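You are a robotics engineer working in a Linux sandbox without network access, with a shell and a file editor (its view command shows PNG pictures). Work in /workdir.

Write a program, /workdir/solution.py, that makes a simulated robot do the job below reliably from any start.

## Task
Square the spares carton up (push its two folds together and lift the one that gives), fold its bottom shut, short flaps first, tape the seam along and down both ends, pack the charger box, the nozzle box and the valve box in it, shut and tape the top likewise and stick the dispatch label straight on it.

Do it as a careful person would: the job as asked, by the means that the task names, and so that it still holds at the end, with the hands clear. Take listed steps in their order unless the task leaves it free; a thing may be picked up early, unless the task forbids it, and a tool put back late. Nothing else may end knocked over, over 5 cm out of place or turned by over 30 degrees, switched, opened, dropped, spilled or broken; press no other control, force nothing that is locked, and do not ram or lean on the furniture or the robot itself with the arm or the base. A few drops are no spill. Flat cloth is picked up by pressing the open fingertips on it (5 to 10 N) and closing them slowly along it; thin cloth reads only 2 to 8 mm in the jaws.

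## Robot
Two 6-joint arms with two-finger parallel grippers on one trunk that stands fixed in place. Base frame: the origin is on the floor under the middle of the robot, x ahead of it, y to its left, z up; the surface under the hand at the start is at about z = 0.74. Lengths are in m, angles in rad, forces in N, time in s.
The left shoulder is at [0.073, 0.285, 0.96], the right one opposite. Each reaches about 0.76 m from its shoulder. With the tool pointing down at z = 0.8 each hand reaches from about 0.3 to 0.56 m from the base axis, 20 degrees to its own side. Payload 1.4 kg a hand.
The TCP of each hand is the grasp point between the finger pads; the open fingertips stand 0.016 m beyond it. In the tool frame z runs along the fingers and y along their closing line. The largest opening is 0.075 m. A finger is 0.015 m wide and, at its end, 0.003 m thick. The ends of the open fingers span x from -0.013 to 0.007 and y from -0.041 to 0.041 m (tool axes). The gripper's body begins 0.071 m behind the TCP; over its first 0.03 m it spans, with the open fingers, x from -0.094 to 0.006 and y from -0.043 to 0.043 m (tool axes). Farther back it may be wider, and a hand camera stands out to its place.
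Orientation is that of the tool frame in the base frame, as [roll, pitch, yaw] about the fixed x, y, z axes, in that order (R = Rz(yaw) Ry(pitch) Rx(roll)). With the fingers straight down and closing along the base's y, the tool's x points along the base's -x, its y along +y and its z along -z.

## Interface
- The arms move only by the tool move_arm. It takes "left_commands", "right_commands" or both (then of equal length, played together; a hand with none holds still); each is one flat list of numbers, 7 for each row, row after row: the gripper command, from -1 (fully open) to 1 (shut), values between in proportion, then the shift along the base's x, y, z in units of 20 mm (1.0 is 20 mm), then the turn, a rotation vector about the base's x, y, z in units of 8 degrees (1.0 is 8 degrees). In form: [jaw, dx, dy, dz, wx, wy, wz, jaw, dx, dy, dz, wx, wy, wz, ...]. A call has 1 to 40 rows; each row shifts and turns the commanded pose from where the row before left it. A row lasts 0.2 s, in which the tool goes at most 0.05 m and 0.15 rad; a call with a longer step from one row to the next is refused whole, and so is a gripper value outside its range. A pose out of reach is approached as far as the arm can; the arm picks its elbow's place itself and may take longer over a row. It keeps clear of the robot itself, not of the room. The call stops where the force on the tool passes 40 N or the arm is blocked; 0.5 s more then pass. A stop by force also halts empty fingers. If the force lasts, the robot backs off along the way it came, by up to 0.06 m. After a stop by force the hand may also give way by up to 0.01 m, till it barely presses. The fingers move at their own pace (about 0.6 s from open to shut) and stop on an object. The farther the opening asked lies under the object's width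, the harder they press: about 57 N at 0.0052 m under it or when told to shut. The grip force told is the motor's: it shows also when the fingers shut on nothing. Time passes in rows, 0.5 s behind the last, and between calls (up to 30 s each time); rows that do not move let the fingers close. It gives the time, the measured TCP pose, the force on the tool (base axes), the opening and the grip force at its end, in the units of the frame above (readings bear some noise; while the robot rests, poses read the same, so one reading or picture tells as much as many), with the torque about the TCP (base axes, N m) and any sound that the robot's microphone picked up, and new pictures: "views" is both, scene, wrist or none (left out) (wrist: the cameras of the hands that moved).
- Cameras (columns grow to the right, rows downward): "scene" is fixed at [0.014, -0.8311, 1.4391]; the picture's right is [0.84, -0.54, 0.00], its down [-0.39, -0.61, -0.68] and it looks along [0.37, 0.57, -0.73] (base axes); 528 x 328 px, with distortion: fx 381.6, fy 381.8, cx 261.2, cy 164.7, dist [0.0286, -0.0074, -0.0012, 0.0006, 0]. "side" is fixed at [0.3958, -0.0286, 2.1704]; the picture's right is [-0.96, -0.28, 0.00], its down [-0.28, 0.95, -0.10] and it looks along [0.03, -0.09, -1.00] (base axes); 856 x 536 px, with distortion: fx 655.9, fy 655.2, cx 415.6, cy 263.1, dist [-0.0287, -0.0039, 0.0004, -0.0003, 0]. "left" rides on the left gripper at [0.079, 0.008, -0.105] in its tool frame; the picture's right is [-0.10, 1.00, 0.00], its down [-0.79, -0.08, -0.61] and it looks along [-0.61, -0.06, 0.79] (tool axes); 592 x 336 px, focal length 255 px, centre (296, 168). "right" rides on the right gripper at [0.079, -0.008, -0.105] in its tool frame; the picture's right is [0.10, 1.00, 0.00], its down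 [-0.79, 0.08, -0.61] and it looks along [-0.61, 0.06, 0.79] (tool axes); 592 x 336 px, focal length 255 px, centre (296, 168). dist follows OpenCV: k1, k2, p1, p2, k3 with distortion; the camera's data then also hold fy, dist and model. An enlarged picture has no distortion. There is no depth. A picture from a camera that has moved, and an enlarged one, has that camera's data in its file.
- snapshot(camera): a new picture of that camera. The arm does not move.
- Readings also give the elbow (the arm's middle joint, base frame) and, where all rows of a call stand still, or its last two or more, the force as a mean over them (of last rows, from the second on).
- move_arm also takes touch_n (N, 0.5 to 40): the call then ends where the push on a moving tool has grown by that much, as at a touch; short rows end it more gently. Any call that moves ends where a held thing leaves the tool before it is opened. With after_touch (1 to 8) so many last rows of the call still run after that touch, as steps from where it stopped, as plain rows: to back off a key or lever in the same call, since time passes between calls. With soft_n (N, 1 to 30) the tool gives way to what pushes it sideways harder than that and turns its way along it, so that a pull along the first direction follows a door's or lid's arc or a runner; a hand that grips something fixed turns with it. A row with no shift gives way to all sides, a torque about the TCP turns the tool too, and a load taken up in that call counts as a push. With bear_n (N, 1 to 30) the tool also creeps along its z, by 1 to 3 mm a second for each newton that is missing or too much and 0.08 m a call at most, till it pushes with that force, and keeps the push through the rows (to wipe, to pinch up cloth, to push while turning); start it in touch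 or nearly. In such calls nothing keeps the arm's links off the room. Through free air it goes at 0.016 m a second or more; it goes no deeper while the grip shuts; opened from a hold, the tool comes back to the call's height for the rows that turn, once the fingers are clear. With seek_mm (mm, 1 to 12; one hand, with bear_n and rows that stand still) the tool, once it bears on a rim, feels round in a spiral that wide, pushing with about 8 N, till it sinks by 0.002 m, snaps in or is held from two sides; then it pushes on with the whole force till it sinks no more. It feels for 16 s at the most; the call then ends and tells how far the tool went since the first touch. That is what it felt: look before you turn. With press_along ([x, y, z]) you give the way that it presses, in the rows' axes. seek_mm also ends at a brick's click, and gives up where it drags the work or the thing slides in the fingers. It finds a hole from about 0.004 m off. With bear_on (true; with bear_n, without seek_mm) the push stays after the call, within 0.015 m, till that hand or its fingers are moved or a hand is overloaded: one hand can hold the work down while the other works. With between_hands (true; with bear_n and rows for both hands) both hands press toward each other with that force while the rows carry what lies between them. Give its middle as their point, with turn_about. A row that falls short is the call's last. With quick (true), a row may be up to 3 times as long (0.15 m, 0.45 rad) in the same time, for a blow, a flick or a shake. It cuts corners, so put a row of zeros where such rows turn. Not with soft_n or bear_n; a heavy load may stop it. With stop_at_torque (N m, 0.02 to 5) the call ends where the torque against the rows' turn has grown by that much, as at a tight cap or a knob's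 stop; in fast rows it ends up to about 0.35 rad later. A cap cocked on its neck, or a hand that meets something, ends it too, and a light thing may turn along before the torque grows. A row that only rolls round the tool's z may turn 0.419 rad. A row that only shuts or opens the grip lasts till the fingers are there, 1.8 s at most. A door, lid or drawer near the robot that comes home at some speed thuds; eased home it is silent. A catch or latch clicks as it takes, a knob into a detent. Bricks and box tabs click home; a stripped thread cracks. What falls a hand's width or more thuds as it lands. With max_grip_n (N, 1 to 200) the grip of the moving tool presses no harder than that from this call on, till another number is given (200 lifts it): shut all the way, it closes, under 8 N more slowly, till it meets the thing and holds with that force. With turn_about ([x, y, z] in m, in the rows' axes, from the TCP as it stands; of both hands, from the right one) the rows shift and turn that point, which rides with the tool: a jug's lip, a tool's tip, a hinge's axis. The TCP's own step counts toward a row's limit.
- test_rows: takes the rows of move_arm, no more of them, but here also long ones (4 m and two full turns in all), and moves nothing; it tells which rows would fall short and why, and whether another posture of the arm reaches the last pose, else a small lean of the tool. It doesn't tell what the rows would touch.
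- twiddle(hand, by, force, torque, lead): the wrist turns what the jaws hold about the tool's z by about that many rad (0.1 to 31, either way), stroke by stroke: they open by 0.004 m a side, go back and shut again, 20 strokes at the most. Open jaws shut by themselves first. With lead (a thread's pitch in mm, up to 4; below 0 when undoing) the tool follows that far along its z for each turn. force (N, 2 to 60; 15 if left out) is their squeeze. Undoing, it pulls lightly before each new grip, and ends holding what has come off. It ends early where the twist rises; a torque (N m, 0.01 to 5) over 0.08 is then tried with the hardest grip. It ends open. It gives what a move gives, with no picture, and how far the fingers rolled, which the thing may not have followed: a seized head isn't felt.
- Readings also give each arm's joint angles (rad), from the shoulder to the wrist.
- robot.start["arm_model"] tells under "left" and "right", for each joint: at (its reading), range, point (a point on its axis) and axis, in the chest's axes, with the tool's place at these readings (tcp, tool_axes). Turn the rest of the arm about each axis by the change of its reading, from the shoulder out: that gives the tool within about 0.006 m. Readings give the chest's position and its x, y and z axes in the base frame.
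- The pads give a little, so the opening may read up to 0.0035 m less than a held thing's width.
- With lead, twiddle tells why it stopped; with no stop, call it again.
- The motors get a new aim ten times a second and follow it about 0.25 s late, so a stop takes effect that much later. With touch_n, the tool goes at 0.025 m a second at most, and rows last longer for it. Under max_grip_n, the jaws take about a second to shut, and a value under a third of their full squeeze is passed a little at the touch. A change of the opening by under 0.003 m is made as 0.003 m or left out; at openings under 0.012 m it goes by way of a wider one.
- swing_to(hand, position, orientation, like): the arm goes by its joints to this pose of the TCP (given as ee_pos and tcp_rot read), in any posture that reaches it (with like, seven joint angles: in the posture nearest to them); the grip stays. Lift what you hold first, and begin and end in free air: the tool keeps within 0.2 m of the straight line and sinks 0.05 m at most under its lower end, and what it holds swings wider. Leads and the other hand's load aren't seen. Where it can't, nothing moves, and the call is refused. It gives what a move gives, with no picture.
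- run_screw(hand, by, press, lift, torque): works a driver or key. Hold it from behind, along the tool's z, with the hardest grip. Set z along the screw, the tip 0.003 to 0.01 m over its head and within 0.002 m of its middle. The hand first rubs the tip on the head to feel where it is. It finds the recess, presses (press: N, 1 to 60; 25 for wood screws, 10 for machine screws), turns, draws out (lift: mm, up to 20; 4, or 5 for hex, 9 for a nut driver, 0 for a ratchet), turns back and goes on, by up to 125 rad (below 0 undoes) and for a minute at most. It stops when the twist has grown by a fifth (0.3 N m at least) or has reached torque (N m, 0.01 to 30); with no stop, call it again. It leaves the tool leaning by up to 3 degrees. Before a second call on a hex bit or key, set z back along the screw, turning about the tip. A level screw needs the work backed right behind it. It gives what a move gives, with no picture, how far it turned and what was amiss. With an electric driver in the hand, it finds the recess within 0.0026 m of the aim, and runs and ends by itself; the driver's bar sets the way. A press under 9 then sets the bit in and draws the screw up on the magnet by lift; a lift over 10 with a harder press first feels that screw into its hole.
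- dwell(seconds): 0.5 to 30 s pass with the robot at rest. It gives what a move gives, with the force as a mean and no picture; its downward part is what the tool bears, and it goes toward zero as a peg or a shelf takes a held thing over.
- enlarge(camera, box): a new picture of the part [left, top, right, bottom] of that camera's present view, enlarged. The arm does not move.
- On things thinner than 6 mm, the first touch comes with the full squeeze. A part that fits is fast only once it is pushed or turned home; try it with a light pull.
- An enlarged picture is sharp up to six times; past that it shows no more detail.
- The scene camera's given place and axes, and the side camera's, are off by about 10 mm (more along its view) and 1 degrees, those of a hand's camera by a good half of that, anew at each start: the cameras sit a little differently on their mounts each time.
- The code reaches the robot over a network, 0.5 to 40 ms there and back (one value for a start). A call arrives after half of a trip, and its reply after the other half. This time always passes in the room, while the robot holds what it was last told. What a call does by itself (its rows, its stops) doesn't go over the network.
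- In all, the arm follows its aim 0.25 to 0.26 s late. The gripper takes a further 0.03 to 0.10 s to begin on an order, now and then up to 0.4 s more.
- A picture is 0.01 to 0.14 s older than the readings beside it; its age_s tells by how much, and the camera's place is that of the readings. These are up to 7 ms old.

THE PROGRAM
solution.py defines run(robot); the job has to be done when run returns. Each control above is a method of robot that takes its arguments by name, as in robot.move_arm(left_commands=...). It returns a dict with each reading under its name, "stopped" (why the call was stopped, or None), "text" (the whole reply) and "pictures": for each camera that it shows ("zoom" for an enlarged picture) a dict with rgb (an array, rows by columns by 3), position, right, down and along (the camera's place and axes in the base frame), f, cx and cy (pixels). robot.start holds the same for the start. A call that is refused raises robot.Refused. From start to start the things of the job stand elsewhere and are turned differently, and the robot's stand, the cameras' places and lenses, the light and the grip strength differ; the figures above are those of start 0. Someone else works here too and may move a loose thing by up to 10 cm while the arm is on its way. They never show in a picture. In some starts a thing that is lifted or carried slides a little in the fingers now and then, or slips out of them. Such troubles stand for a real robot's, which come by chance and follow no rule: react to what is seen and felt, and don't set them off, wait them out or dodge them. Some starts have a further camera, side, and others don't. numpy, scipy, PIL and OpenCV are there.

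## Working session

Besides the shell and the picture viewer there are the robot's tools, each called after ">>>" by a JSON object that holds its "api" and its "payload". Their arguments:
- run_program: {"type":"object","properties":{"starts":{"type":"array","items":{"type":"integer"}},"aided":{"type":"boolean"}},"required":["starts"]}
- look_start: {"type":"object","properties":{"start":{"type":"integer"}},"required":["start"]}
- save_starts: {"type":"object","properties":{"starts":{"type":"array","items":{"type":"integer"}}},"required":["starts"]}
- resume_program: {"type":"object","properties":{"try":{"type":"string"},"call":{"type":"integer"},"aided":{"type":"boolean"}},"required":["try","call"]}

Start 0 reads:
time_s: 0.0
left_ee_pos: [0.2725, 0.0109, 0.9881]
left_tcp_rot: [3.142, 0.01, 3.126]
left_ft_force: [-0.2, 0.3, 0.0]
left_wrist_torque: [0.01, -0.01, -0.02]
left_gripper_width: 0.075
left_grip_force: 0.1
left_joint angles: [0.848, 0.45, 0.0, 1.237, 1.447, 1.578, 0.834]
left_elbow: [0.1491, 0.1989, 1.1979]
right_ee_pos: [0.2795, -0.278, 1.0028]
right_tcp_rot: [3.131, 0.0, -3.138]
right_ft_force: [-0.4, -1.0, -0.1]
right_wrist_torque: [-0.01, 0.01, -0.02]
right_gripper_width: 0.075
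right_grip_force: 0.0
right_joint angles: [0.077, -0.028, 0.0, 1.763, 1.405, 1.56, 0.073]
right_elbow: [0.0729, -0.2991, 1.224]
chest position: [-0.0001, 0.0, 0.96]
chest axes: [[1.0, 0.0, 0.0], [0.0, 1.0, 0.0], [0.0, 0.0, 1.0]]
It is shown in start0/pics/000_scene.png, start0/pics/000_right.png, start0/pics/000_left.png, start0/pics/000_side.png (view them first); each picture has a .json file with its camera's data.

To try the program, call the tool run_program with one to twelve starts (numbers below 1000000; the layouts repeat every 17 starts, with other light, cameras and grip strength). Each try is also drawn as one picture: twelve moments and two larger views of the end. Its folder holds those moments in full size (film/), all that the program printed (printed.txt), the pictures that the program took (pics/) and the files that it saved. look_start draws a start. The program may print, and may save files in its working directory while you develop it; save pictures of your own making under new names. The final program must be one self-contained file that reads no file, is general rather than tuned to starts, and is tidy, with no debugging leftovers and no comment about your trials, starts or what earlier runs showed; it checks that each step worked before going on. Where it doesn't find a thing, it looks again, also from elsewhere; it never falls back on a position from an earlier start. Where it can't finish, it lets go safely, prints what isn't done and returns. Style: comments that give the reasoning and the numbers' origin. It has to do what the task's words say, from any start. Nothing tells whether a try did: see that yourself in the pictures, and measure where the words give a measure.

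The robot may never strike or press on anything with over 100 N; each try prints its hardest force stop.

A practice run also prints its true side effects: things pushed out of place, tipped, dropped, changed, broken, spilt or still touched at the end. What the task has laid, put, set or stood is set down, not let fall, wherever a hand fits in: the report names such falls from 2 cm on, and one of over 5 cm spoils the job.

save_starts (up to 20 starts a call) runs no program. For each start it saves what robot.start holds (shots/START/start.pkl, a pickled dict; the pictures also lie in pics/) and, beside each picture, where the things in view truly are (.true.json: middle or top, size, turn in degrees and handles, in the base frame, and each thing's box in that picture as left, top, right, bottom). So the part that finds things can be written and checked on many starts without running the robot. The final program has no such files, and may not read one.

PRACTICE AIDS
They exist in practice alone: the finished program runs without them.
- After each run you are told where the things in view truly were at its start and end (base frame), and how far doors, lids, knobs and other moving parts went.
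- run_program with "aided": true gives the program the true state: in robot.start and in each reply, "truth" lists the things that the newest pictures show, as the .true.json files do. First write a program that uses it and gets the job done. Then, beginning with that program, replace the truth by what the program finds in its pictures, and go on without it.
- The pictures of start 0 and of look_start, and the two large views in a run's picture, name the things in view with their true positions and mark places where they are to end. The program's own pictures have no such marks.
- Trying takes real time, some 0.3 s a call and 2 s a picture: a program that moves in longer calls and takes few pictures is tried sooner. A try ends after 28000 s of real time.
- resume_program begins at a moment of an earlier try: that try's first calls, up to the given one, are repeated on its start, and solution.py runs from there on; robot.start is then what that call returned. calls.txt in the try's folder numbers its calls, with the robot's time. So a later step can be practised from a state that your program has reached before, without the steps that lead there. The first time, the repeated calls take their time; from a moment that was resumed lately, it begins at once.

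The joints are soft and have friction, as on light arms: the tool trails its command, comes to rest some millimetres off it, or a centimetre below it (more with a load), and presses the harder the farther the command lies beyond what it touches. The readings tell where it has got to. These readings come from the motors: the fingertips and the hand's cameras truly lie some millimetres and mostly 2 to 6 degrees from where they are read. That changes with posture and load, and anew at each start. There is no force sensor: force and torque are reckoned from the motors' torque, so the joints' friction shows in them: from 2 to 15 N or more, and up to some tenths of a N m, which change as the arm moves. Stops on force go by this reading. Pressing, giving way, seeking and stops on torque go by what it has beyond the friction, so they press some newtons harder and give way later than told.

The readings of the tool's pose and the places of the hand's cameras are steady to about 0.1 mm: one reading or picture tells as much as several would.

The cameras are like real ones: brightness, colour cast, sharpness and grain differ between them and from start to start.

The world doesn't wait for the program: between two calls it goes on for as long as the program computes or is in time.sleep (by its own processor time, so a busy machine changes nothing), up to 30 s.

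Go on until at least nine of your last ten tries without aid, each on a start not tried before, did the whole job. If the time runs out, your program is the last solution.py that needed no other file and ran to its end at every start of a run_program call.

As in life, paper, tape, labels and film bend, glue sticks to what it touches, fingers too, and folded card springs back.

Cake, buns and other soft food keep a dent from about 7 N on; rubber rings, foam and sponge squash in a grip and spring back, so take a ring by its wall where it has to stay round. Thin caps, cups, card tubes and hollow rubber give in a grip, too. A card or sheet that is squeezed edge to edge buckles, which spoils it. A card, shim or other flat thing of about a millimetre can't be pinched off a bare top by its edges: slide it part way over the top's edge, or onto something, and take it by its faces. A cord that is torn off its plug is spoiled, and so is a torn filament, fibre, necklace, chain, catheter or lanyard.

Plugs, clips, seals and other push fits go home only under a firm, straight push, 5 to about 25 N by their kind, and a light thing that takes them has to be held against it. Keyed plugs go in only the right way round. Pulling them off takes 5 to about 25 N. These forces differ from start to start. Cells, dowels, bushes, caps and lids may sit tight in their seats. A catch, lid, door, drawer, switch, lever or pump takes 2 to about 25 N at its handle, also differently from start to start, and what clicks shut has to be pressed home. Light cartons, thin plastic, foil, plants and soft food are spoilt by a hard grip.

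```bash
cd /workdir; ls -laR . | head -50; nproc; free -g; python3 -c "import numpy, scipy, cv2, PIL; print(numpy.__version__, scipy.__version__, cv2.__version__, PIL.__version__)"
```

```text
.:
total 16
drwxr-xr-x  4 agent agent 4096 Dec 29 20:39 .
drwxr-xr-x 22 root  root  4096 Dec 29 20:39 ..
drwxr-xr-x  2 agent agent 4096 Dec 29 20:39 pics
drwxr-xr-x  3 agent agent 4096 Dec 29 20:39 start0

./pics:
total 8
drwxr-xr-x 2 agent agent 4096 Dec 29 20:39 .
drwxr-xr-x 4 agent agent 4096 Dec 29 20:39 ..

./start0:
total 12
drwxr-xr-x 3 agent agent 4096 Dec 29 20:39 .
drwxr-xr-x 4 agent agent 4096 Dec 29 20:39 ..
drwxr-xr-x 2 agent agent 4096 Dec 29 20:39 pics

./start0/pics:
total 1560
drwxr-xr-x 2 agent agent   4096 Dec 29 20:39 .
drwxr-xr-x 3 agent agent   4096 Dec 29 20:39 ..
-rw-r--r-- 1 agent agent    200 Jan  1  1970 000_left.json
-rw-r--r-- 1 agent agent 274545 Jan  1  1970 000_left.png
-rw-r--r-- 1 agent agent    199 Jan  1  1970 000_right.json
-rw-r--r-- 1 agent agent 329320 Jan  1  1970 000_right.png
-rw-r--r-- 1 agent agent    275 Jan  1  1970 000_scene.json
-rw-r--r-- 1 agent agent 287858 Jan  1  1970 000_scene.png
-rw-r--r-- 1 agent agent    279 Jan  1  1970 000_side.json
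-rw-r--r-- 1 agent agent 669012 Jan  1  1970 000_side.png
2
               total        used        free      shared  buff/cache   available
Mem:               3           0           3           0           0           3
Swap:              0           0           0
2.3.5 1.16.1 4.12.0 12.3.0
```

View /workdir/start0/pics/000_scene.png

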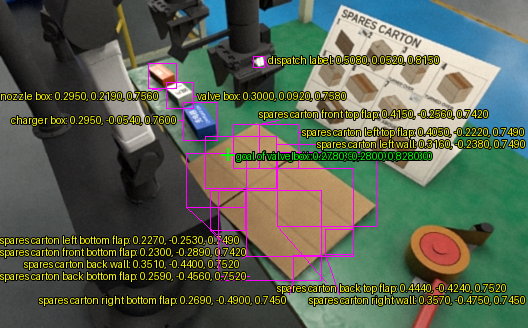

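View /workdir/start0/pics/000_side.png

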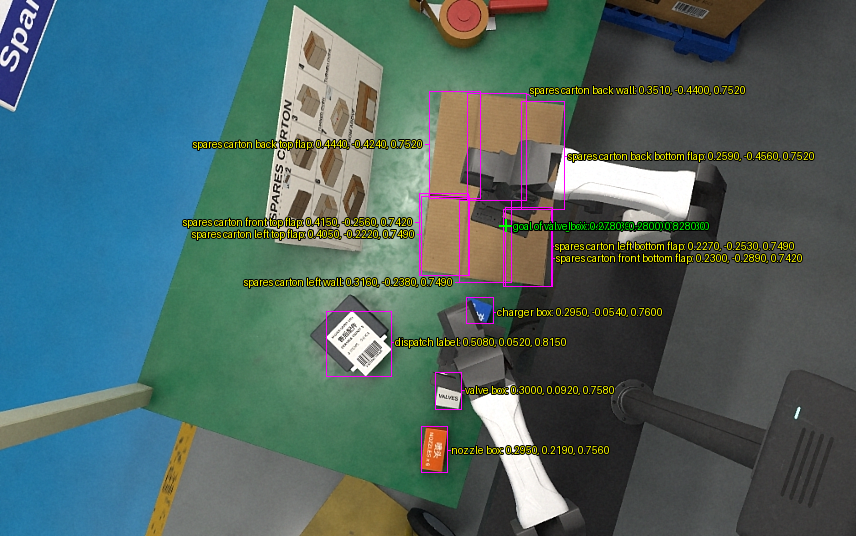

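View /workdir/start0/pics/000_left.png

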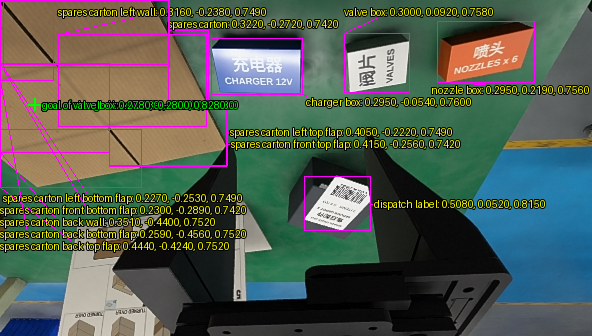

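View /workdir/start0/pics/000_right.png

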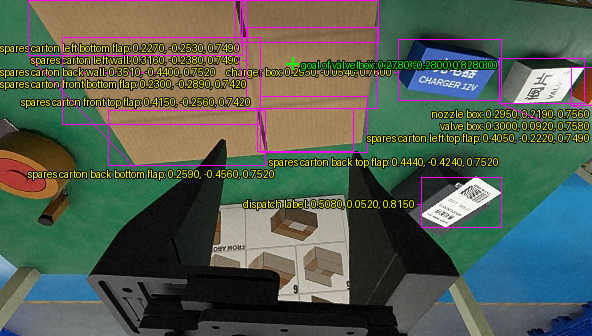

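>>> {"api": "save_starts", "payload": {"starts": [0,1,2,3,4,5,6,7,8,9,10,11,12,13,14,15,16]}}

```text
shots/0: start.pkl, pics/000_scene.true.json, pics/000_right.true.json, pics/000_left.true.json, pics/000_side.true.json
shots/1: start.pkl, pics/000_scene.true.json, pics/000_right.true.json, pics/000_left.true.json, pics/000_side.true.json
shots/2: start.pkl, pics/000_scene.true.json, pics/000_right.true.json, pics/000_left.true.json, pics/000_side.true.json
shots/3: start.pkl, pics/000_scene.true.json, pics/000_right.true.json, pics/000_left.true.json, pics/000_side.true.json
shots/4: start.pkl, pics/000_scene.true.json, pics/000_right.true.json, pics/000_left.true.json, pics/000_side.true.json
shots/5: start.pkl, pics/000_scene.true.json, pics/000_right.true.json, pics/000_left.true.json, pics/000_side.true.json
shots/6: start.pkl, pics/000_scene.true.json, pics/000_right.true.json, pics/000_left.true.json, pics/000_side.true.json
shots/7: start.pkl, pics/000_scene.true.json, pics/000_right.true.json, pics/000_left.true.json, pics/000_side.true.json
shots/8: start.pkl, pics/000_scene.true.json, pics/000_right.true.json, pics/000_left.true.json, pics/000_side.true.json
shots/9: start.pkl, pics/000_scene.true.json, pics/000_right.true.json, pics/000_left.true.json, pics/000_side.true.json
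shots/10: start.pkl, pics/000_scene.true.json, pics/000_right.true.json, pics/000_left.true.json, pics/000_side.true.json
shots/11: start.pkl, pics/000_scene.true.json, pics/000_right.true.json, pics/000_left.true.json, pics/000_side.true.json
shots/12: start.pkl, pics/000_scene.true.json, pics/000_right.true.json, pics/000_left.true.json, pics/000_side.true.json
shots/13: start.pkl, pics/000_scene.true.json, pics/000_right.true.json, pics/000_left.true.json, pics/000_side.true.json
shots/14: start.pkl, pics/000_scene.true.json, pics/000_right.true.json, pics/000_left.true.json, pics/000_side.true.json
shots/15: start.pkl, pics/000_scene.true.json, pics/000_right.true.json, pics/000_left.true.json, pics/000_side.true.json
shots/16: start.pkl, pics/000_scene.true.json, pics/000_right.true.json, pics/000_left.true.json, pics/000_side.true.json
```

```bash
cd /workdir; cat start0/pics/*.json; ls -R shots | head -40; ls pics
```

```text
{"position": [0.1925, 0.0207, 1.0919], "right": [0.1122, 0.9937, -0.0013], "down": [0.7799, -0.0873, 0.6199], "along": [0.6159, -0.0705, -0.7847], "f": 254.7, "cx": 296.0, "cy": 168.0, "age_s": 0.053}{"position": [0.2006, -0.2879, 1.1071], "right": [-0.1007, 0.9949, 0.0095], "down": [0.7862, 0.0737, 0.6136], "along": [0.6097, 0.0692, -0.7896], "f": 254.7, "cx": 296.0, "cy": 168.0, "age_s": 0.053}{"position": [0.014, -0.8311, 1.4391], "right": [0.841, -0.541, 0.0], "down": [-0.3948, -0.6138, -0.6836], "along": [0.3698, 0.5749, -0.7299], "f": 381.6, "cx": 261.2, "cy": 164.7, "fy": 381.8, "dist": [0.0286, -0.0074, -0.0012, 0.0006, 0], "model": "radial", "age_s": 0.036}{"position": [0.3958, -0.0286, 2.1704], "right": [-0.9588, -0.284, 0.0], "down": [-0.2827, 0.9544, -0.0964], "along": [0.0274, -0.0925, -0.9953], "f": 655.9, "cx": 415.6, "cy": 263.1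, "fy": 655.2, "dist": [-0.0287, -0.0039, 0.0004, -0.0003, 0], "model": "radial", "age_s": 0.035}shots:
0
1
10
11
12
13
14
15
16
2
3
4
5
6
7
8
9

shots/0:
pics
start.pkl

shots/0/pics:
000_left.json
000_left.png
000_left.true.json
000_right.json
000_right.png
000_right.true.json
000_scene.json
000_scene.png
000_scene.true.json
000_side.json
000_side.png
000_side.true.json

shots/1:
pics
start.pkl
```

```bash
cd /workdir; cat shots/0/pics/000_side.true.json; echo; python3 -c "
import pickle
d=pickle.load(open('shots/0/start.pkl','rb'))
for k,v in d.items():
    if k!='pictures': print(k, ':', v)
print({k:list(v.keys()) for k,v in d['pictures'].items()})
"
```

```text
{"time_s": 0.0, "things": [{"name": "spares carton", "centre": [0.322, -0.272, 0.742], "size": [0.24, 0.101, 0.004], "yaw": -80.0, "tilt": 0, "foot_top_z": [0.74, 0.743]}, {"name": "charger box", "centre": [0.295, -0.054, 0.76], "size": [0.105, 0.055, 0.04], "yaw": 86.0, "tilt": 0, "foot_top_z": [0.74, 0.78], "box": [466, 297, 493, 323]}, {"name": "spares carton inside", "top": [0.278, -0.28, 0.828], "size": [0.228, 0.158], "yaw": -80.0}, {"name": "nozzle box", "centre": [0.295, 0.219, 0.756], "size": [0.085, 0.045, 0.032], "yaw": 100.0, "tilt": 0, "foot_top_z": [0.74, 0.772], "box": [421, 426, 447, 472]}, {"name": "valve box", "centre": [0.3, 0.092, 0.758], "size": [0.05, 0.07, 0.036], "yaw": -172.0, "tilt": 0, "foot_top_z": [0.74, 0.776], "box": [435, 372, 461, 409]}, {"name": "dispatch label", "centre": [0.508, 0.052, 0.815], "size": [0.076, 0.114, 0.0], "yaw": -117.0, "tilt": 0, "foot_top_z": [0.814, 0.816], "box": [326, 311, 391, 376]}, {"name": "spares carton left wall", "centre": [0.316, -0.238, 0.749], "moves": "turns", "axis": [-0.99, -0.17, 0.0], "pivot": [0.331, -0.322, 0.75], "now": 2.0, "shut_open":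 [90.0, 0.0], "box": [459, 200, 511, 282]}, {"name": "spares carton left bottom flap", "centre": [0.227, -0.253, 0.749], "handles": [[0.198, -0.286, 0.75]], "moves": "turns", "axis": [0.17, -0.98, 0.03], "pivot": [0.27, -0.246, 0.749], "now": 0.0, "shut_open": [90.0, 0.0], "box": [503, 209, 551, 286]}, {"name": "spares carton front bottom flap", "centre": [0.23, -0.289, 0.742], "handles": [[0.189, -0.256, 0.742]], "moves": "turns", "axis": [-0.17, 0.99, 0.0], "pivot": [0.272, -0.281, 0.742], "now": 0.0, "shut_open": [90.0, 0.0], "box": [505, 207, 552, 286]}, {"name": "spares carton left top flap", "centre": [0.405, -0.222, 0.749], "handles": [[0.439, -0.216, 0.749]], "moves": "turns", "axis": [-0.17, 0.98, -0.03], "pivot": [0.362, -0.23, 0.749], "now": 0.0, "shut_open": [90.0, 0.0], "box": [421, 196, 469, 275]}, {"name": "spares carton front top flap", "centre": [0.415, -0.256, 0.742], "handles": [[0.449, -0.25, 0.742]], "moves": "turns", "axis": [0.17, -0.99, 0.0], "pivot": [0.372, -0.264, 0.742], "now": 0.0, "shut_open": [90.0, 0.0], "box": [419, 193, 468, 275]}, {"name": "spares carton back wall", "centre": [0.351, -0.44, 0.752], "moves": "turns", "axis": [-0.99, -0.17, 0.0], "pivot": [0.372, -0.558, 0.75], "now": 178.0, "shut_open": [90.0, 0.0], "box": [467, 93, 526, 200]}, {"name": "spares carton back bottom flap", "centre": [0.259, -0.456, 0.752], "handles": [[0.231, -0.5, 0.752]], "moves": "turns", "axis": [0.17, -0.99, 0.0], "pivot": [0.301, -0.448, 0.752], "now": 0.0, "shut_open": [90.0, 0.0], "box": [521, 101, 564, 209]}, {"name": "spares carton back top flap", "centre": [0.444, -0.424, 0.752], "handles": [[0.478, -0.418, 0.752]], "moves": "turns", "axis": [-0.17, 0.99, 0.0], "pivot": [0.401, -0.431, 0.752], "now": 0.0, "shut_open": [90.0, 0.0], "box": [429, 91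, 480, 198]}, {"name": "spares carton right wall", "centre": [0.357, -0.475, 0.745], "moves": "turns", "axis": [-0.99, -0.17, 0.0], "pivot": [0.343, -0.391, 0.743], "now": 2.0, "shut_open": [90.0, 0.0]}, {"name": "spares carton right bottom flap", "centre": [0.269, -0.49, 0.745], "handles": [[0.23, -0.469, 0.744]], "moves": "turns", "axis": [-0.17, 0.98, -0.03], "pivot": [0.311, -0.482, 0.745], "now": -0.0, "shut_open": [90.0, 0.0]}]}
stopped : None
text : time_s: 0.0
left_ee_pos: [0.2725, 0.0109, 0.9881]
left_tcp_rot: [3.142, 0.01, 3.126]
left_ft_force: [-0.2, 0.3, 0.0]
left_wrist_torque: [0.01, -0.01, -0.02]
left_gripper_width: 0.075
left_grip_force: 0.1
left_joint angles: [0.848, 0.45, 0.0, 1.237, 1.447, 1.578, 0.834]
left_elbow: [0.1491, 0.1989, 1.1979]
right_ee_pos: [0.2795, -0.278, 1.0028]
right_tcp_rot: [3.131, 0.0, -3.138]
right_ft_force: [-0.4, -1.0, -0.1]
right_wrist_torque: [-0.01, 0.01, -0.02]
right_gripper_width: 0.075
right_grip_force: 0.0
right_joint angles: [0.077, -0.028, 0.0, 1.763, 1.405, 1.56, 0.073]
right_elbow: [0.0729, -0.2991, 1.224]
chest position: [-0.0001, 0.0, 0.96]
chest axes: [[1.0, 0.0, 0.0], [0.0, 1.0, 0.0], [0.0, 0.0, 1.0]]
time_s : 0.0
left_ee_pos : [0.2725, 0.0109, 0.9881]
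left_tcp_rot : [3.142, 0.01, 3.126]
left_ft_force : [-0.2, 0.3, 0.0]
left_wrist_torque : [0.01, -0.01, -0.02]
left_gripper_width : 0.075
left_grip_force : 0.1
left_joint angles : [0.848, 0.45, 0.0, 1.237, 1.447, 1.578, 0.834]
left_elbow : [0.1491, 0.1989, 1.1979]
right_ee_pos : [0.2795, -0.278, 1.0028]
right_tcp_rot : [3.131, 0.0, -3.138]
right_ft_force : [-0.4, -1.0, -0.1]
right_wrist_torque : [-0.01, 0.01, -0.02]
right_gripper_width : 0.075
right_grip_force : 0.0
right_joint angles : [0.077, -0.028, 0.0, 1.763, 1.405, 1.56, 0.073]
right_elbow : [0.0729, -0.2991, 1.224]
chest position : [-0.0001, 0.0, 0.96]
chest axes : [[1.0, 0.0, 0.0], [0.0, 1.0, 0.0], [0.0, 0.0, 1.0]]
arm_model : {'left': {'at': [0.84893, 0.44995, 0.0, 1.23796, 1.44635, 1.5776, 0.83339], 'range': [[-2.58309, 3.01942], [-1.53589, 2.05949], [0.0, 0.0], [0.03491, 3.05433], [-1.53589, 1.53589], [0.03491, 3.10669], [-2.05949, 2.05949]], 'point': [[0.06, 0.3, -0.0409], [0.0732, 0.285, 0.0], [0.0732, 0.285, 0.0], [0.1491, 0.1988, 0.2377], [0.3145, 0.0109, 0.2687], [0.341, -0.0191, 0.195], [0.3152, 0.0105, 0.1594]], 'axis': [[0.0, 0.0, -1.0], [0.7505, 0.6608, 0.0], [0.0, 0.0, 0.0], [0.7505, 0.6608, 0.0], [0.7505, 0.6608, 0.0], [0.6608, -0.7505, 0.0073], [-0.0099, 0.001, 1.0]], 'slides': [False, False, False, False, False, False, False], 'tcp': [0.2725, 0.011, 0.028], 'tool_axes': [[-0.9998, 0.0154, -0.0099], [0.0154, 0.9999, -0.0009], [0.0099, -0.001, -1.0]]}, 'right': {'at': [0.07679, -0.02793, 0.0, 1.76261, 1.40534, 1.56015, 0.074], 'range': [[-2.58309, 3.01942], [-1.53589, 2.05949], [0.0, 0.0], [0.03491, 3.05433], [-1.53589, 1.53589], [0.03491, 3.10669], [-2.05949, 2.05949]], 'point': [[0.06, -0.3, -0.0409], [0.0799, -0.2984, 0.0], [0.0799, -0.2984, 0.0], [0.0726, -0.299, 0.2639], [0.3233, -0.2797, 0.2831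], [0.3628, -0.2767, 0.2092], [0.3235, -0.2793, 0.1738]], 'axis': [[0.0, 0.0, 1.0], [-0.0768, 0.9971, 0.0], [0.0, 0.0, 0.0], [-0.0768, 0.9971, 0.0], [-0.0768, 0.9971, 0.0], [-0.9971, -0.0768, -0.0015], [0.0007, 0.0108, -0.9999]], 'slides': [False, False, False, False, False, False, False], 'tcp': [0.2796, -0.278, 0.0428], 'tool_axes': [[-1.0, -0.0028, -0.0008], [-0.0028, 0.9999, 0.0108], [0.0007, 0.0108, -0.9999]]}}
{'scene': ['position', 'right', 'down', 'along', 'f', 'cx', 'cy', 'fy', 'dist', 'model', 'age_s', 'rgb'], 'right': ['position', 'right', 'down', 'along', 'f', 'cx', 'cy', 'age_s', 'rgb'], 'left': ['position', 'right', 'down', 'along', 'f', 'cx', 'cy', 'age_s', 'rgb'], 'side': ['position', 'right', 'down', 'along', 'f', 'cx', 'cy', 'fy', 'dist', 'model', 'age_s', 'rgb']}
```

```bash
cd /workdir; python3 -c "
import json
for s in range(17):
    d={}
    for cam in ['scene','side','left','right']:
        try:
            j=json.load(open(f'shots/{s}/pics/000_{cam}.true.json'))
        except Exception as e: print(s,cam,'missing'); continue
        for t in j['things']: d[t['name']]=t
    print('---',s)
    for n,t in d.items():
        if 'centre' in t and 'size' in t: print('  ',n,t['centre'],t['size'],t['yaw'],t['tilt'],t['foot_top_z'])
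        elif 'top' in t: print('  ',n,t['top'],t['size'],t['yaw'])
"
```

```text
--- 0
   spares carton [0.322, -0.272, 0.742] [0.24, 0.101, 0.004] -80.0 0 [0.74, 0.743]
   charger box [0.295, -0.054, 0.76] [0.105, 0.055, 0.04] 86.0 0 [0.74, 0.78]
   spares carton inside [0.278, -0.28, 0.828] [0.228, 0.158] -80.0
   nozzle box [0.295, 0.219, 0.756] [0.085, 0.045, 0.032] 100.0 0 [0.74, 0.772]
   valve box [0.3, 0.092, 0.758] [0.05, 0.07, 0.036] -172.0 0 [0.74, 0.776]
   dispatch label [0.508, 0.052, 0.815] [0.076, 0.114, 0.0] -117.0 0 [0.814, 0.816]
--- 1
   spares carton [0.383, -0.194, 0.742] [0.24, 0.101, 0.004] -96.0 0 [0.74, 0.743]
   charger box [0.313, 0.063, 0.76] [0.105, 0.055, 0.04] 89.0 0 [0.74, 0.78]
   spares carton inside [0.339, -0.189, 0.828] [0.228, 0.158] -96.0
   nozzle box [0.445, 0.061, 0.756] [0.085, 0.045, 0.032] 128.0 0 [0.74, 0.772]
   valve box [0.363, 0.286, 0.758] [0.05, 0.07, 0.036] 166.0 0 [0.74, 0.776]
   dispatch label [0.556, 0.089, 0.815] [0.076, 0.114, 0.0] -90.0 0 [0.814, 0.816]
   label feeder [0.582, 0.088, 0.777] [0.12, 0.118, 0.075] -90.0 0 [0.74, 0.815]
--- 2
   spares carton [0.395, -0.185, 0.742] [0.24, 0.101, 0.004] -90.0 0 [0.74, 0.743]
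   charger box [0.471, 0.163, 0.76] [0.105, 0.055, 0.04] 59.0 0 [0.74, 0.78]
   spares carton inside [0.35, -0.185, 0.828] [0.228, 0.158] -90.0
   nozzle box [0.304, 0.056, 0.756] [0.085, 0.045, 0.032] 134.0 0 [0.74, 0.772]
   valve box [0.292, 0.18, 0.758] [0.05, 0.07, 0.036] 37.0 0 [0.74, 0.776]
   dispatch label [0.53, 0.02, 0.815] [0.076, 0.114, 0.0] -90.0 0 [0.814, 0.816]
--- 3
   spares carton [0.511, -0.172, 0.742] [0.24, 0.101, 0.004] -106.0 0 [0.74, 0.743]
   charger box [0.498, 0.296, 0.76] [0.105, 0.055, 0.04] -161.0 0 [0.74, 0.78]
   spares carton inside [0.468, -0.16, 0.828] [0.228, 0.158] -106.0
   nozzle box [0.401, 0.066, 0.756] [0.085, 0.045, 0.032] -152.0 0 [0.74, 0.772]
   valve box [0.604, 0.239, 0.758] [0.05, 0.07, 0.036] -175.0 0 [0.74, 0.776]
   dispatch label [0.574, 0.115, 0.815] [0.076, 0.114, 0.0] -123.0 0 [0.814, 0.816]
   label feeder [0.596, 0.101, 0.777] [0.12, 0.118, 0.075] -123.0 0 [0.74, 0.815]
--- 4
   charger box [0.402, 0.14, 0.76] [0.105, 0.055, 0.04] -97.0 0 [0.74, 0.78]
   spares carton inside [0.484, -0.135, 0.828] [0.228, 0.158] -99.0
   nozzle box [0.519, 0.137, 0.756] [0.085, 0.045, 0.032] -25.0 0 [0.74, 0.772]
   valve box [0.545, 0.242, 0.758] [0.05, 0.07, 0.036] 143.0 0 [0.74, 0.776]
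   dispatch label [0.63, 0.07, 0.815] [0.076, 0.114, 0.0] -90.0 0 [0.814, 0.816]
   label feeder [0.656, 0.07, 0.777] [0.12, 0.118, 0.075] -90.0 0 [0.74, 0.815]
--- 5
   charger box [0.341, 0.161, 0.76] [0.105, 0.055, 0.04] -58.0 0 [0.74, 0.78]
   spares carton inside [0.395, -0.144, 0.828] [0.228, 0.158] -74.0
   nozzle box [0.45, 0.173, 0.756] [0.085, 0.045, 0.032] -93.0 0 [0.74, 0.772]
   valve box [0.425, 0.288, 0.758] [0.05, 0.07, 0.036] 66.0 0 [0.74, 0.776]
   dispatch label [0.545, 0.111, 0.815] [0.076, 0.114, 0.0] -108.0 0 [0.814, 0.816]
--- 6
   spares carton [0.507, -0.231, 0.742] [0.24, 0.101, 0.004] -94.0 0 [0.74, 0.743]
   charger box [0.357, 0.078, 0.76] [0.105, 0.055, 0.04] 63.0 0 [0.74, 0.78]
   spares carton inside [0.463, -0.228, 0.828] [0.228, 0.158] -94.0
   nozzle box [0.484, -0.009, 0.756] [0.085, 0.045, 0.032] 44.0 0 [0.74, 0.772]
   valve box [0.469, 0.169, 0.758] [0.05, 0.07, 0.036] 58.0 0 [0.74, 0.776]
   dispatch label [0.58, -0.03, 0.815] [0.076, 0.114, 0.0] -90.0 0 [0.814, 0.816]
   label feeder [0.606, -0.03, 0.777] [0.12, 0.118, 0.075] -90.0 0 [0.74, 0.815]
--- 7
   spares carton [0.356, -0.132, 0.742] [0.24, 0.101, 0.004] -76.0 0 [0.74, 0.743]
   charger box [0.205, 0.171, 0.76] [0.105, 0.055, 0.04] -97.0 0 [0.74, 0.78]
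   spares carton inside [0.312, -0.143, 0.828] [0.228, 0.158] -76.0
   nozzle box [0.425, 0.226, 0.756] [0.085, 0.045, 0.032] -19.0 0 [0.74, 0.772]
   valve box [0.565, 0.156, 0.758] [0.05, 0.07, 0.036] 74.0 0 [0.74, 0.776]
   dispatch label [0.364, 0.084, 0.815] [0.076, 0.114, 0.0] -92.0 0 [0.814, 0.816]
   label feeder [0.39, 0.084, 0.777] [0.12, 0.118, 0.075] -92.0 0 [0.74, 0.815]
   carton leaflet [0.656, -0.246, 0.873] [0.42, 0.193, 0.265] -91.0 0 [0.74, 1.005]
--- 8
   spares carton [0.292, -0.15, 0.742] [0.24, 0.101, 0.004] -64.0 0 [0.74, 0.743]
   charger box [0.525, 0.242, 0.76] [0.105, 0.055, 0.04] -161.0 0 [0.74, 0.78]
   spares carton inside [0.252, -0.17, 0.828] [0.228, 0.158] -64.0
   nozzle box [0.248, 0.149, 0.756] [0.085, 0.045, 0.032] 68.0 0 [0.74, 0.772]
   valve box [0.347, 0.23, 0.758] [0.05, 0.07, 0.036] 90.0 0 [0.74, 0.776]
   dispatch label [0.381, 0.084, 0.815] [0.076, 0.114, 0.0] -86.0 0 [0.814, 0.816]
   label feeder [0.407, 0.086, 0.777] [0.12, 0.118, 0.075] -86.0 0 [0.74, 0.815]
--- 9
   spares carton [0.495, -0.235, 0.742] [0.24, 0.101, 0.004] -90.0 0 [0.74, 0.743]
   charger box [0.421, 0.123, 0.76] [0.105, 0.055, 0.04] 141.0 0 [0.74, 0.78]
   spares carton inside [0.45, -0.235, 0.828] [0.228, 0.158] -90.0
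   nozzle box [0.486, 0.005, 0.756] [0.085, 0.045, 0.032] 114.0 0 [0.74, 0.772]
   valve box [0.581, 0.149, 0.758] [0.05, 0.07, 0.036] -85.0 0 [0.74, 0.776]
   dispatch label [0.63, -0.03, 0.815] [0.076, 0.114, 0.0] -90.0 0 [0.814, 0.816]
--- 10
   spares carton [0.445, -0.135, 0.742] [0.24, 0.101, 0.004] -90.0 0 [0.74, 0.743]
   charger box [0.581, 0.213, 0.76] [0.105, 0.055, 0.04] -68.0 0 [0.74, 0.78]
   spares carton inside [0.4, -0.135, 0.828] [0.228, 0.158] -90.0
   nozzle box [0.454, 0.089, 0.756] [0.085, 0.045, 0.032] -167.0 0 [0.74, 0.772]
   valve box [0.403, 0.227, 0.758] [0.05, 0.07, 0.036] -20.0 0 [0.74, 0.776]
   dispatch label [0.58, 0.07, 0.815] [0.076, 0.114, 0.0] -90.0 0 [0.814, 0.816]
   label feeder [0.606, 0.07, 0.777] [0.12, 0.118, 0.075] -90.0 0 [0.74, 0.815]
   red tape gun [0.479, -0.576, 0.769] [0.307, 0.125, 0.058] 10.0 0 [0.74, 0.798]
--- 11
   spares carton [0.371, -0.146, 0.742] [0.24, 0.101, 0.004] -97.0 0 [0.74, 0.743]
   charger box [0.301, 0.107, 0.76] [0.105, 0.055, 0.04] -82.0 0 [0.74, 0.78]
   spares carton inside [0.327, -0.141, 0.828] [0.228, 0.158] -97.0
   nozzle box [0.459, 0.054, 0.756] [0.085, 0.045, 0.032] 70.0 0 [0.74, 0.772]
   valve box [0.378, 0.246, 0.758] [0.05, 0.07, 0.036] 113.0 0 [0.74, 0.776]
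   dispatch label [0.578, 0.09, 0.815] [0.076, 0.114, 0.0] -119.0 0 [0.814, 0.816]
--- 12
   spares carton [0.416, -0.243, 0.742] [0.24, 0.101, 0.004] -1.0 0 [0.74, 0.743]
   charger box [0.33, 0.023, 0.76] [0.105, 0.055, 0.04] -151.0 0 [0.74, 0.78]
   spares carton inside [0.416, -0.288, 0.828] [0.228, 0.158] -1.0
   nozzle box [0.572, 0.191, 0.756] [0.085, 0.045, 0.032] 147.0 0 [0.74, 0.772]
   valve box [0.483, -0.001, 0.758] [0.05, 0.07, 0.036] 110.0 0 [0.74, 0.776]
   dispatch label [0.589, -0.006, 0.815] [0.076, 0.114, 0.0] -79.0 0 [0.814, 0.816]
--- 13
   spares carton [0.416, -0.183, 0.742] [0.24, 0.101, 0.004] -78.0 0 [0.74, 0.743]
   charger box [0.542, 0.272, 0.76] [0.105, 0.055, 0.04] 33.0 0 [0.74, 0.78]
   spares carton inside [0.373, -0.193, 0.828] [0.228, 0.158] -78.0
   nozzle box [0.34, 0.076, 0.756] [0.085, 0.045, 0.032] -5.0 0 [0.74, 0.772]
   valve box [0.349, 0.194, 0.758] [0.05, 0.07, 0.036] 171.0 0 [0.74, 0.776]
   dispatch label [0.598, 0.122, 0.815] [0.076, 0.114, 0.0] -84.0 0 [0.814, 0.816]
--- 14
   spares carton [0.398, -0.179, 0.742] [0.24, 0.101, 0.004] -57.0 0 [0.74, 0.743]
   charger box [0.344, 0.135, 0.76] [0.105, 0.055, 0.04] -53.0 0 [0.74, 0.78]
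   spares carton inside [0.361, -0.204, 0.828] [0.228, 0.158] -57.0
   nozzle box [0.465, 0.128, 0.756] [0.085, 0.045, 0.032] -168.0 0 [0.74, 0.772]
   valve box [0.6, 0.209, 0.758] [0.05, 0.07, 0.036] 57.0 0 [0.74, 0.776]
   dispatch label [0.582, 0.055, 0.815] [0.076, 0.114, 0.0] -94.0 0 [0.814, 0.816]
   label feeder [0.608, 0.053, 0.777] [0.12, 0.118, 0.075] -94.0 0 [0.74, 0.815]
--- 15
   spares carton [0.503, -0.178, 0.742] [0.24, 0.101, 0.004] -77.0 0 [0.74, 0.743]
   charger box [0.349, 0.073, 0.76] [0.105, 0.055, 0.04] -100.0 0 [0.74, 0.78]
   spares carton inside [0.459, -0.188, 0.828] [0.228, 0.158] -77.0
   nozzle box [0.549, 0.16, 0.756] [0.085, 0.045, 0.032] 135.0 0 [0.74, 0.772]
   valve box [0.421, 0.191, 0.758] [0.05, 0.07, 0.036] 83.0 0 [0.74, 0.776]
   dispatch label [0.661, 0.017, 0.815] [0.076, 0.114, 0.0] -105.0 0 [0.814, 0.816]
--- 16
   spares carton [0.443, -0.134, 0.742] [0.24, 0.101, 0.004] -79.0 0 [0.74, 0.743]
   charger box [0.685, 0.214, 0.76] [0.105, 0.055, 0.04] 179.0 0 [0.74, 0.78]
   spares carton inside [0.4, -0.142, 0.828] [0.228, 0.158] -79.0
   nozzle box [0.485, 0.296, 0.756] [0.085, 0.045, 0.032] 49.0 0 [0.74, 0.772]
   valve box [0.428, 0.122, 0.758] [0.05, 0.07, 0.036] -2.0 0 [0.74, 0.776]
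   dispatch label [0.629, 0.089, 0.815] [0.076, 0.114, 0.0] -82.0 0 [0.814, 0.816]
   red tape gun [0.557, -0.485, 0.769] [0.307, 0.125, 0.058] 4.0 0 [0.74, 0.798]
```

```bash
cd /workdir; python3 -c "
import cv2, numpy as np
ims=[cv2.imread(f'shots/{s}/pics/000_side.png') for s in range(17)]
print([i.shape for i in ims])
ims=[cv2.resize(i,(640,400)) for i in ims]
ims.append(np.zeros_like(ims[0]))
cv2.imwrite('pics/side_a.png',np.vstack([np.hstack(ims[i:i+3]) for i in range(0,9,3)]))
cv2.imwrite('pics/side_b.png',np.vstack([np.hstack(ims[i:i+3]) for i in range(9,18,3)]))
ims=[cv2.imread(f'shots/{s}/pics/000_scene.png') for s in range(17)]
print([i.shape for i in ims])
ims=[cv2.resize(i,(528,328)) for i in ims]
ims.append(np.zeros_like(ims[0]))
cv2.imwrite('pics/scene_a.png',np.vstack([np.hstack(ims[i:i+3]) for i in range(0,18,3)]))
"
```

```text
[(536, 856, 3), (536, 856, 3), (536, 856, 3), (536, 856, 3), (536, 856, 3), (536, 856, 3), (536, 856, 3), (536, 856, 3), (536, 856, 3), (536, 856, 3), (536, 856, 3), (536, 856, 3), (536, 856, 3), (536, 856, 3), (536, 856, 3), (536, 856, 3), (536, 856, 3)]
[(328, 528, 3), (328, 528, 3), (328, 528, 3), (328, 528, 3), (328, 528, 3), (328, 528, 3), (328, 528, 3), (328, 528, 3), (328, 528, 3), (328, 528, 3), (328, 528, 3), (328, 528, 3), (328, 528, 3), (328, 528, 3), (328, 528, 3), (328, 528, 3), (328, 528, 3)]
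```

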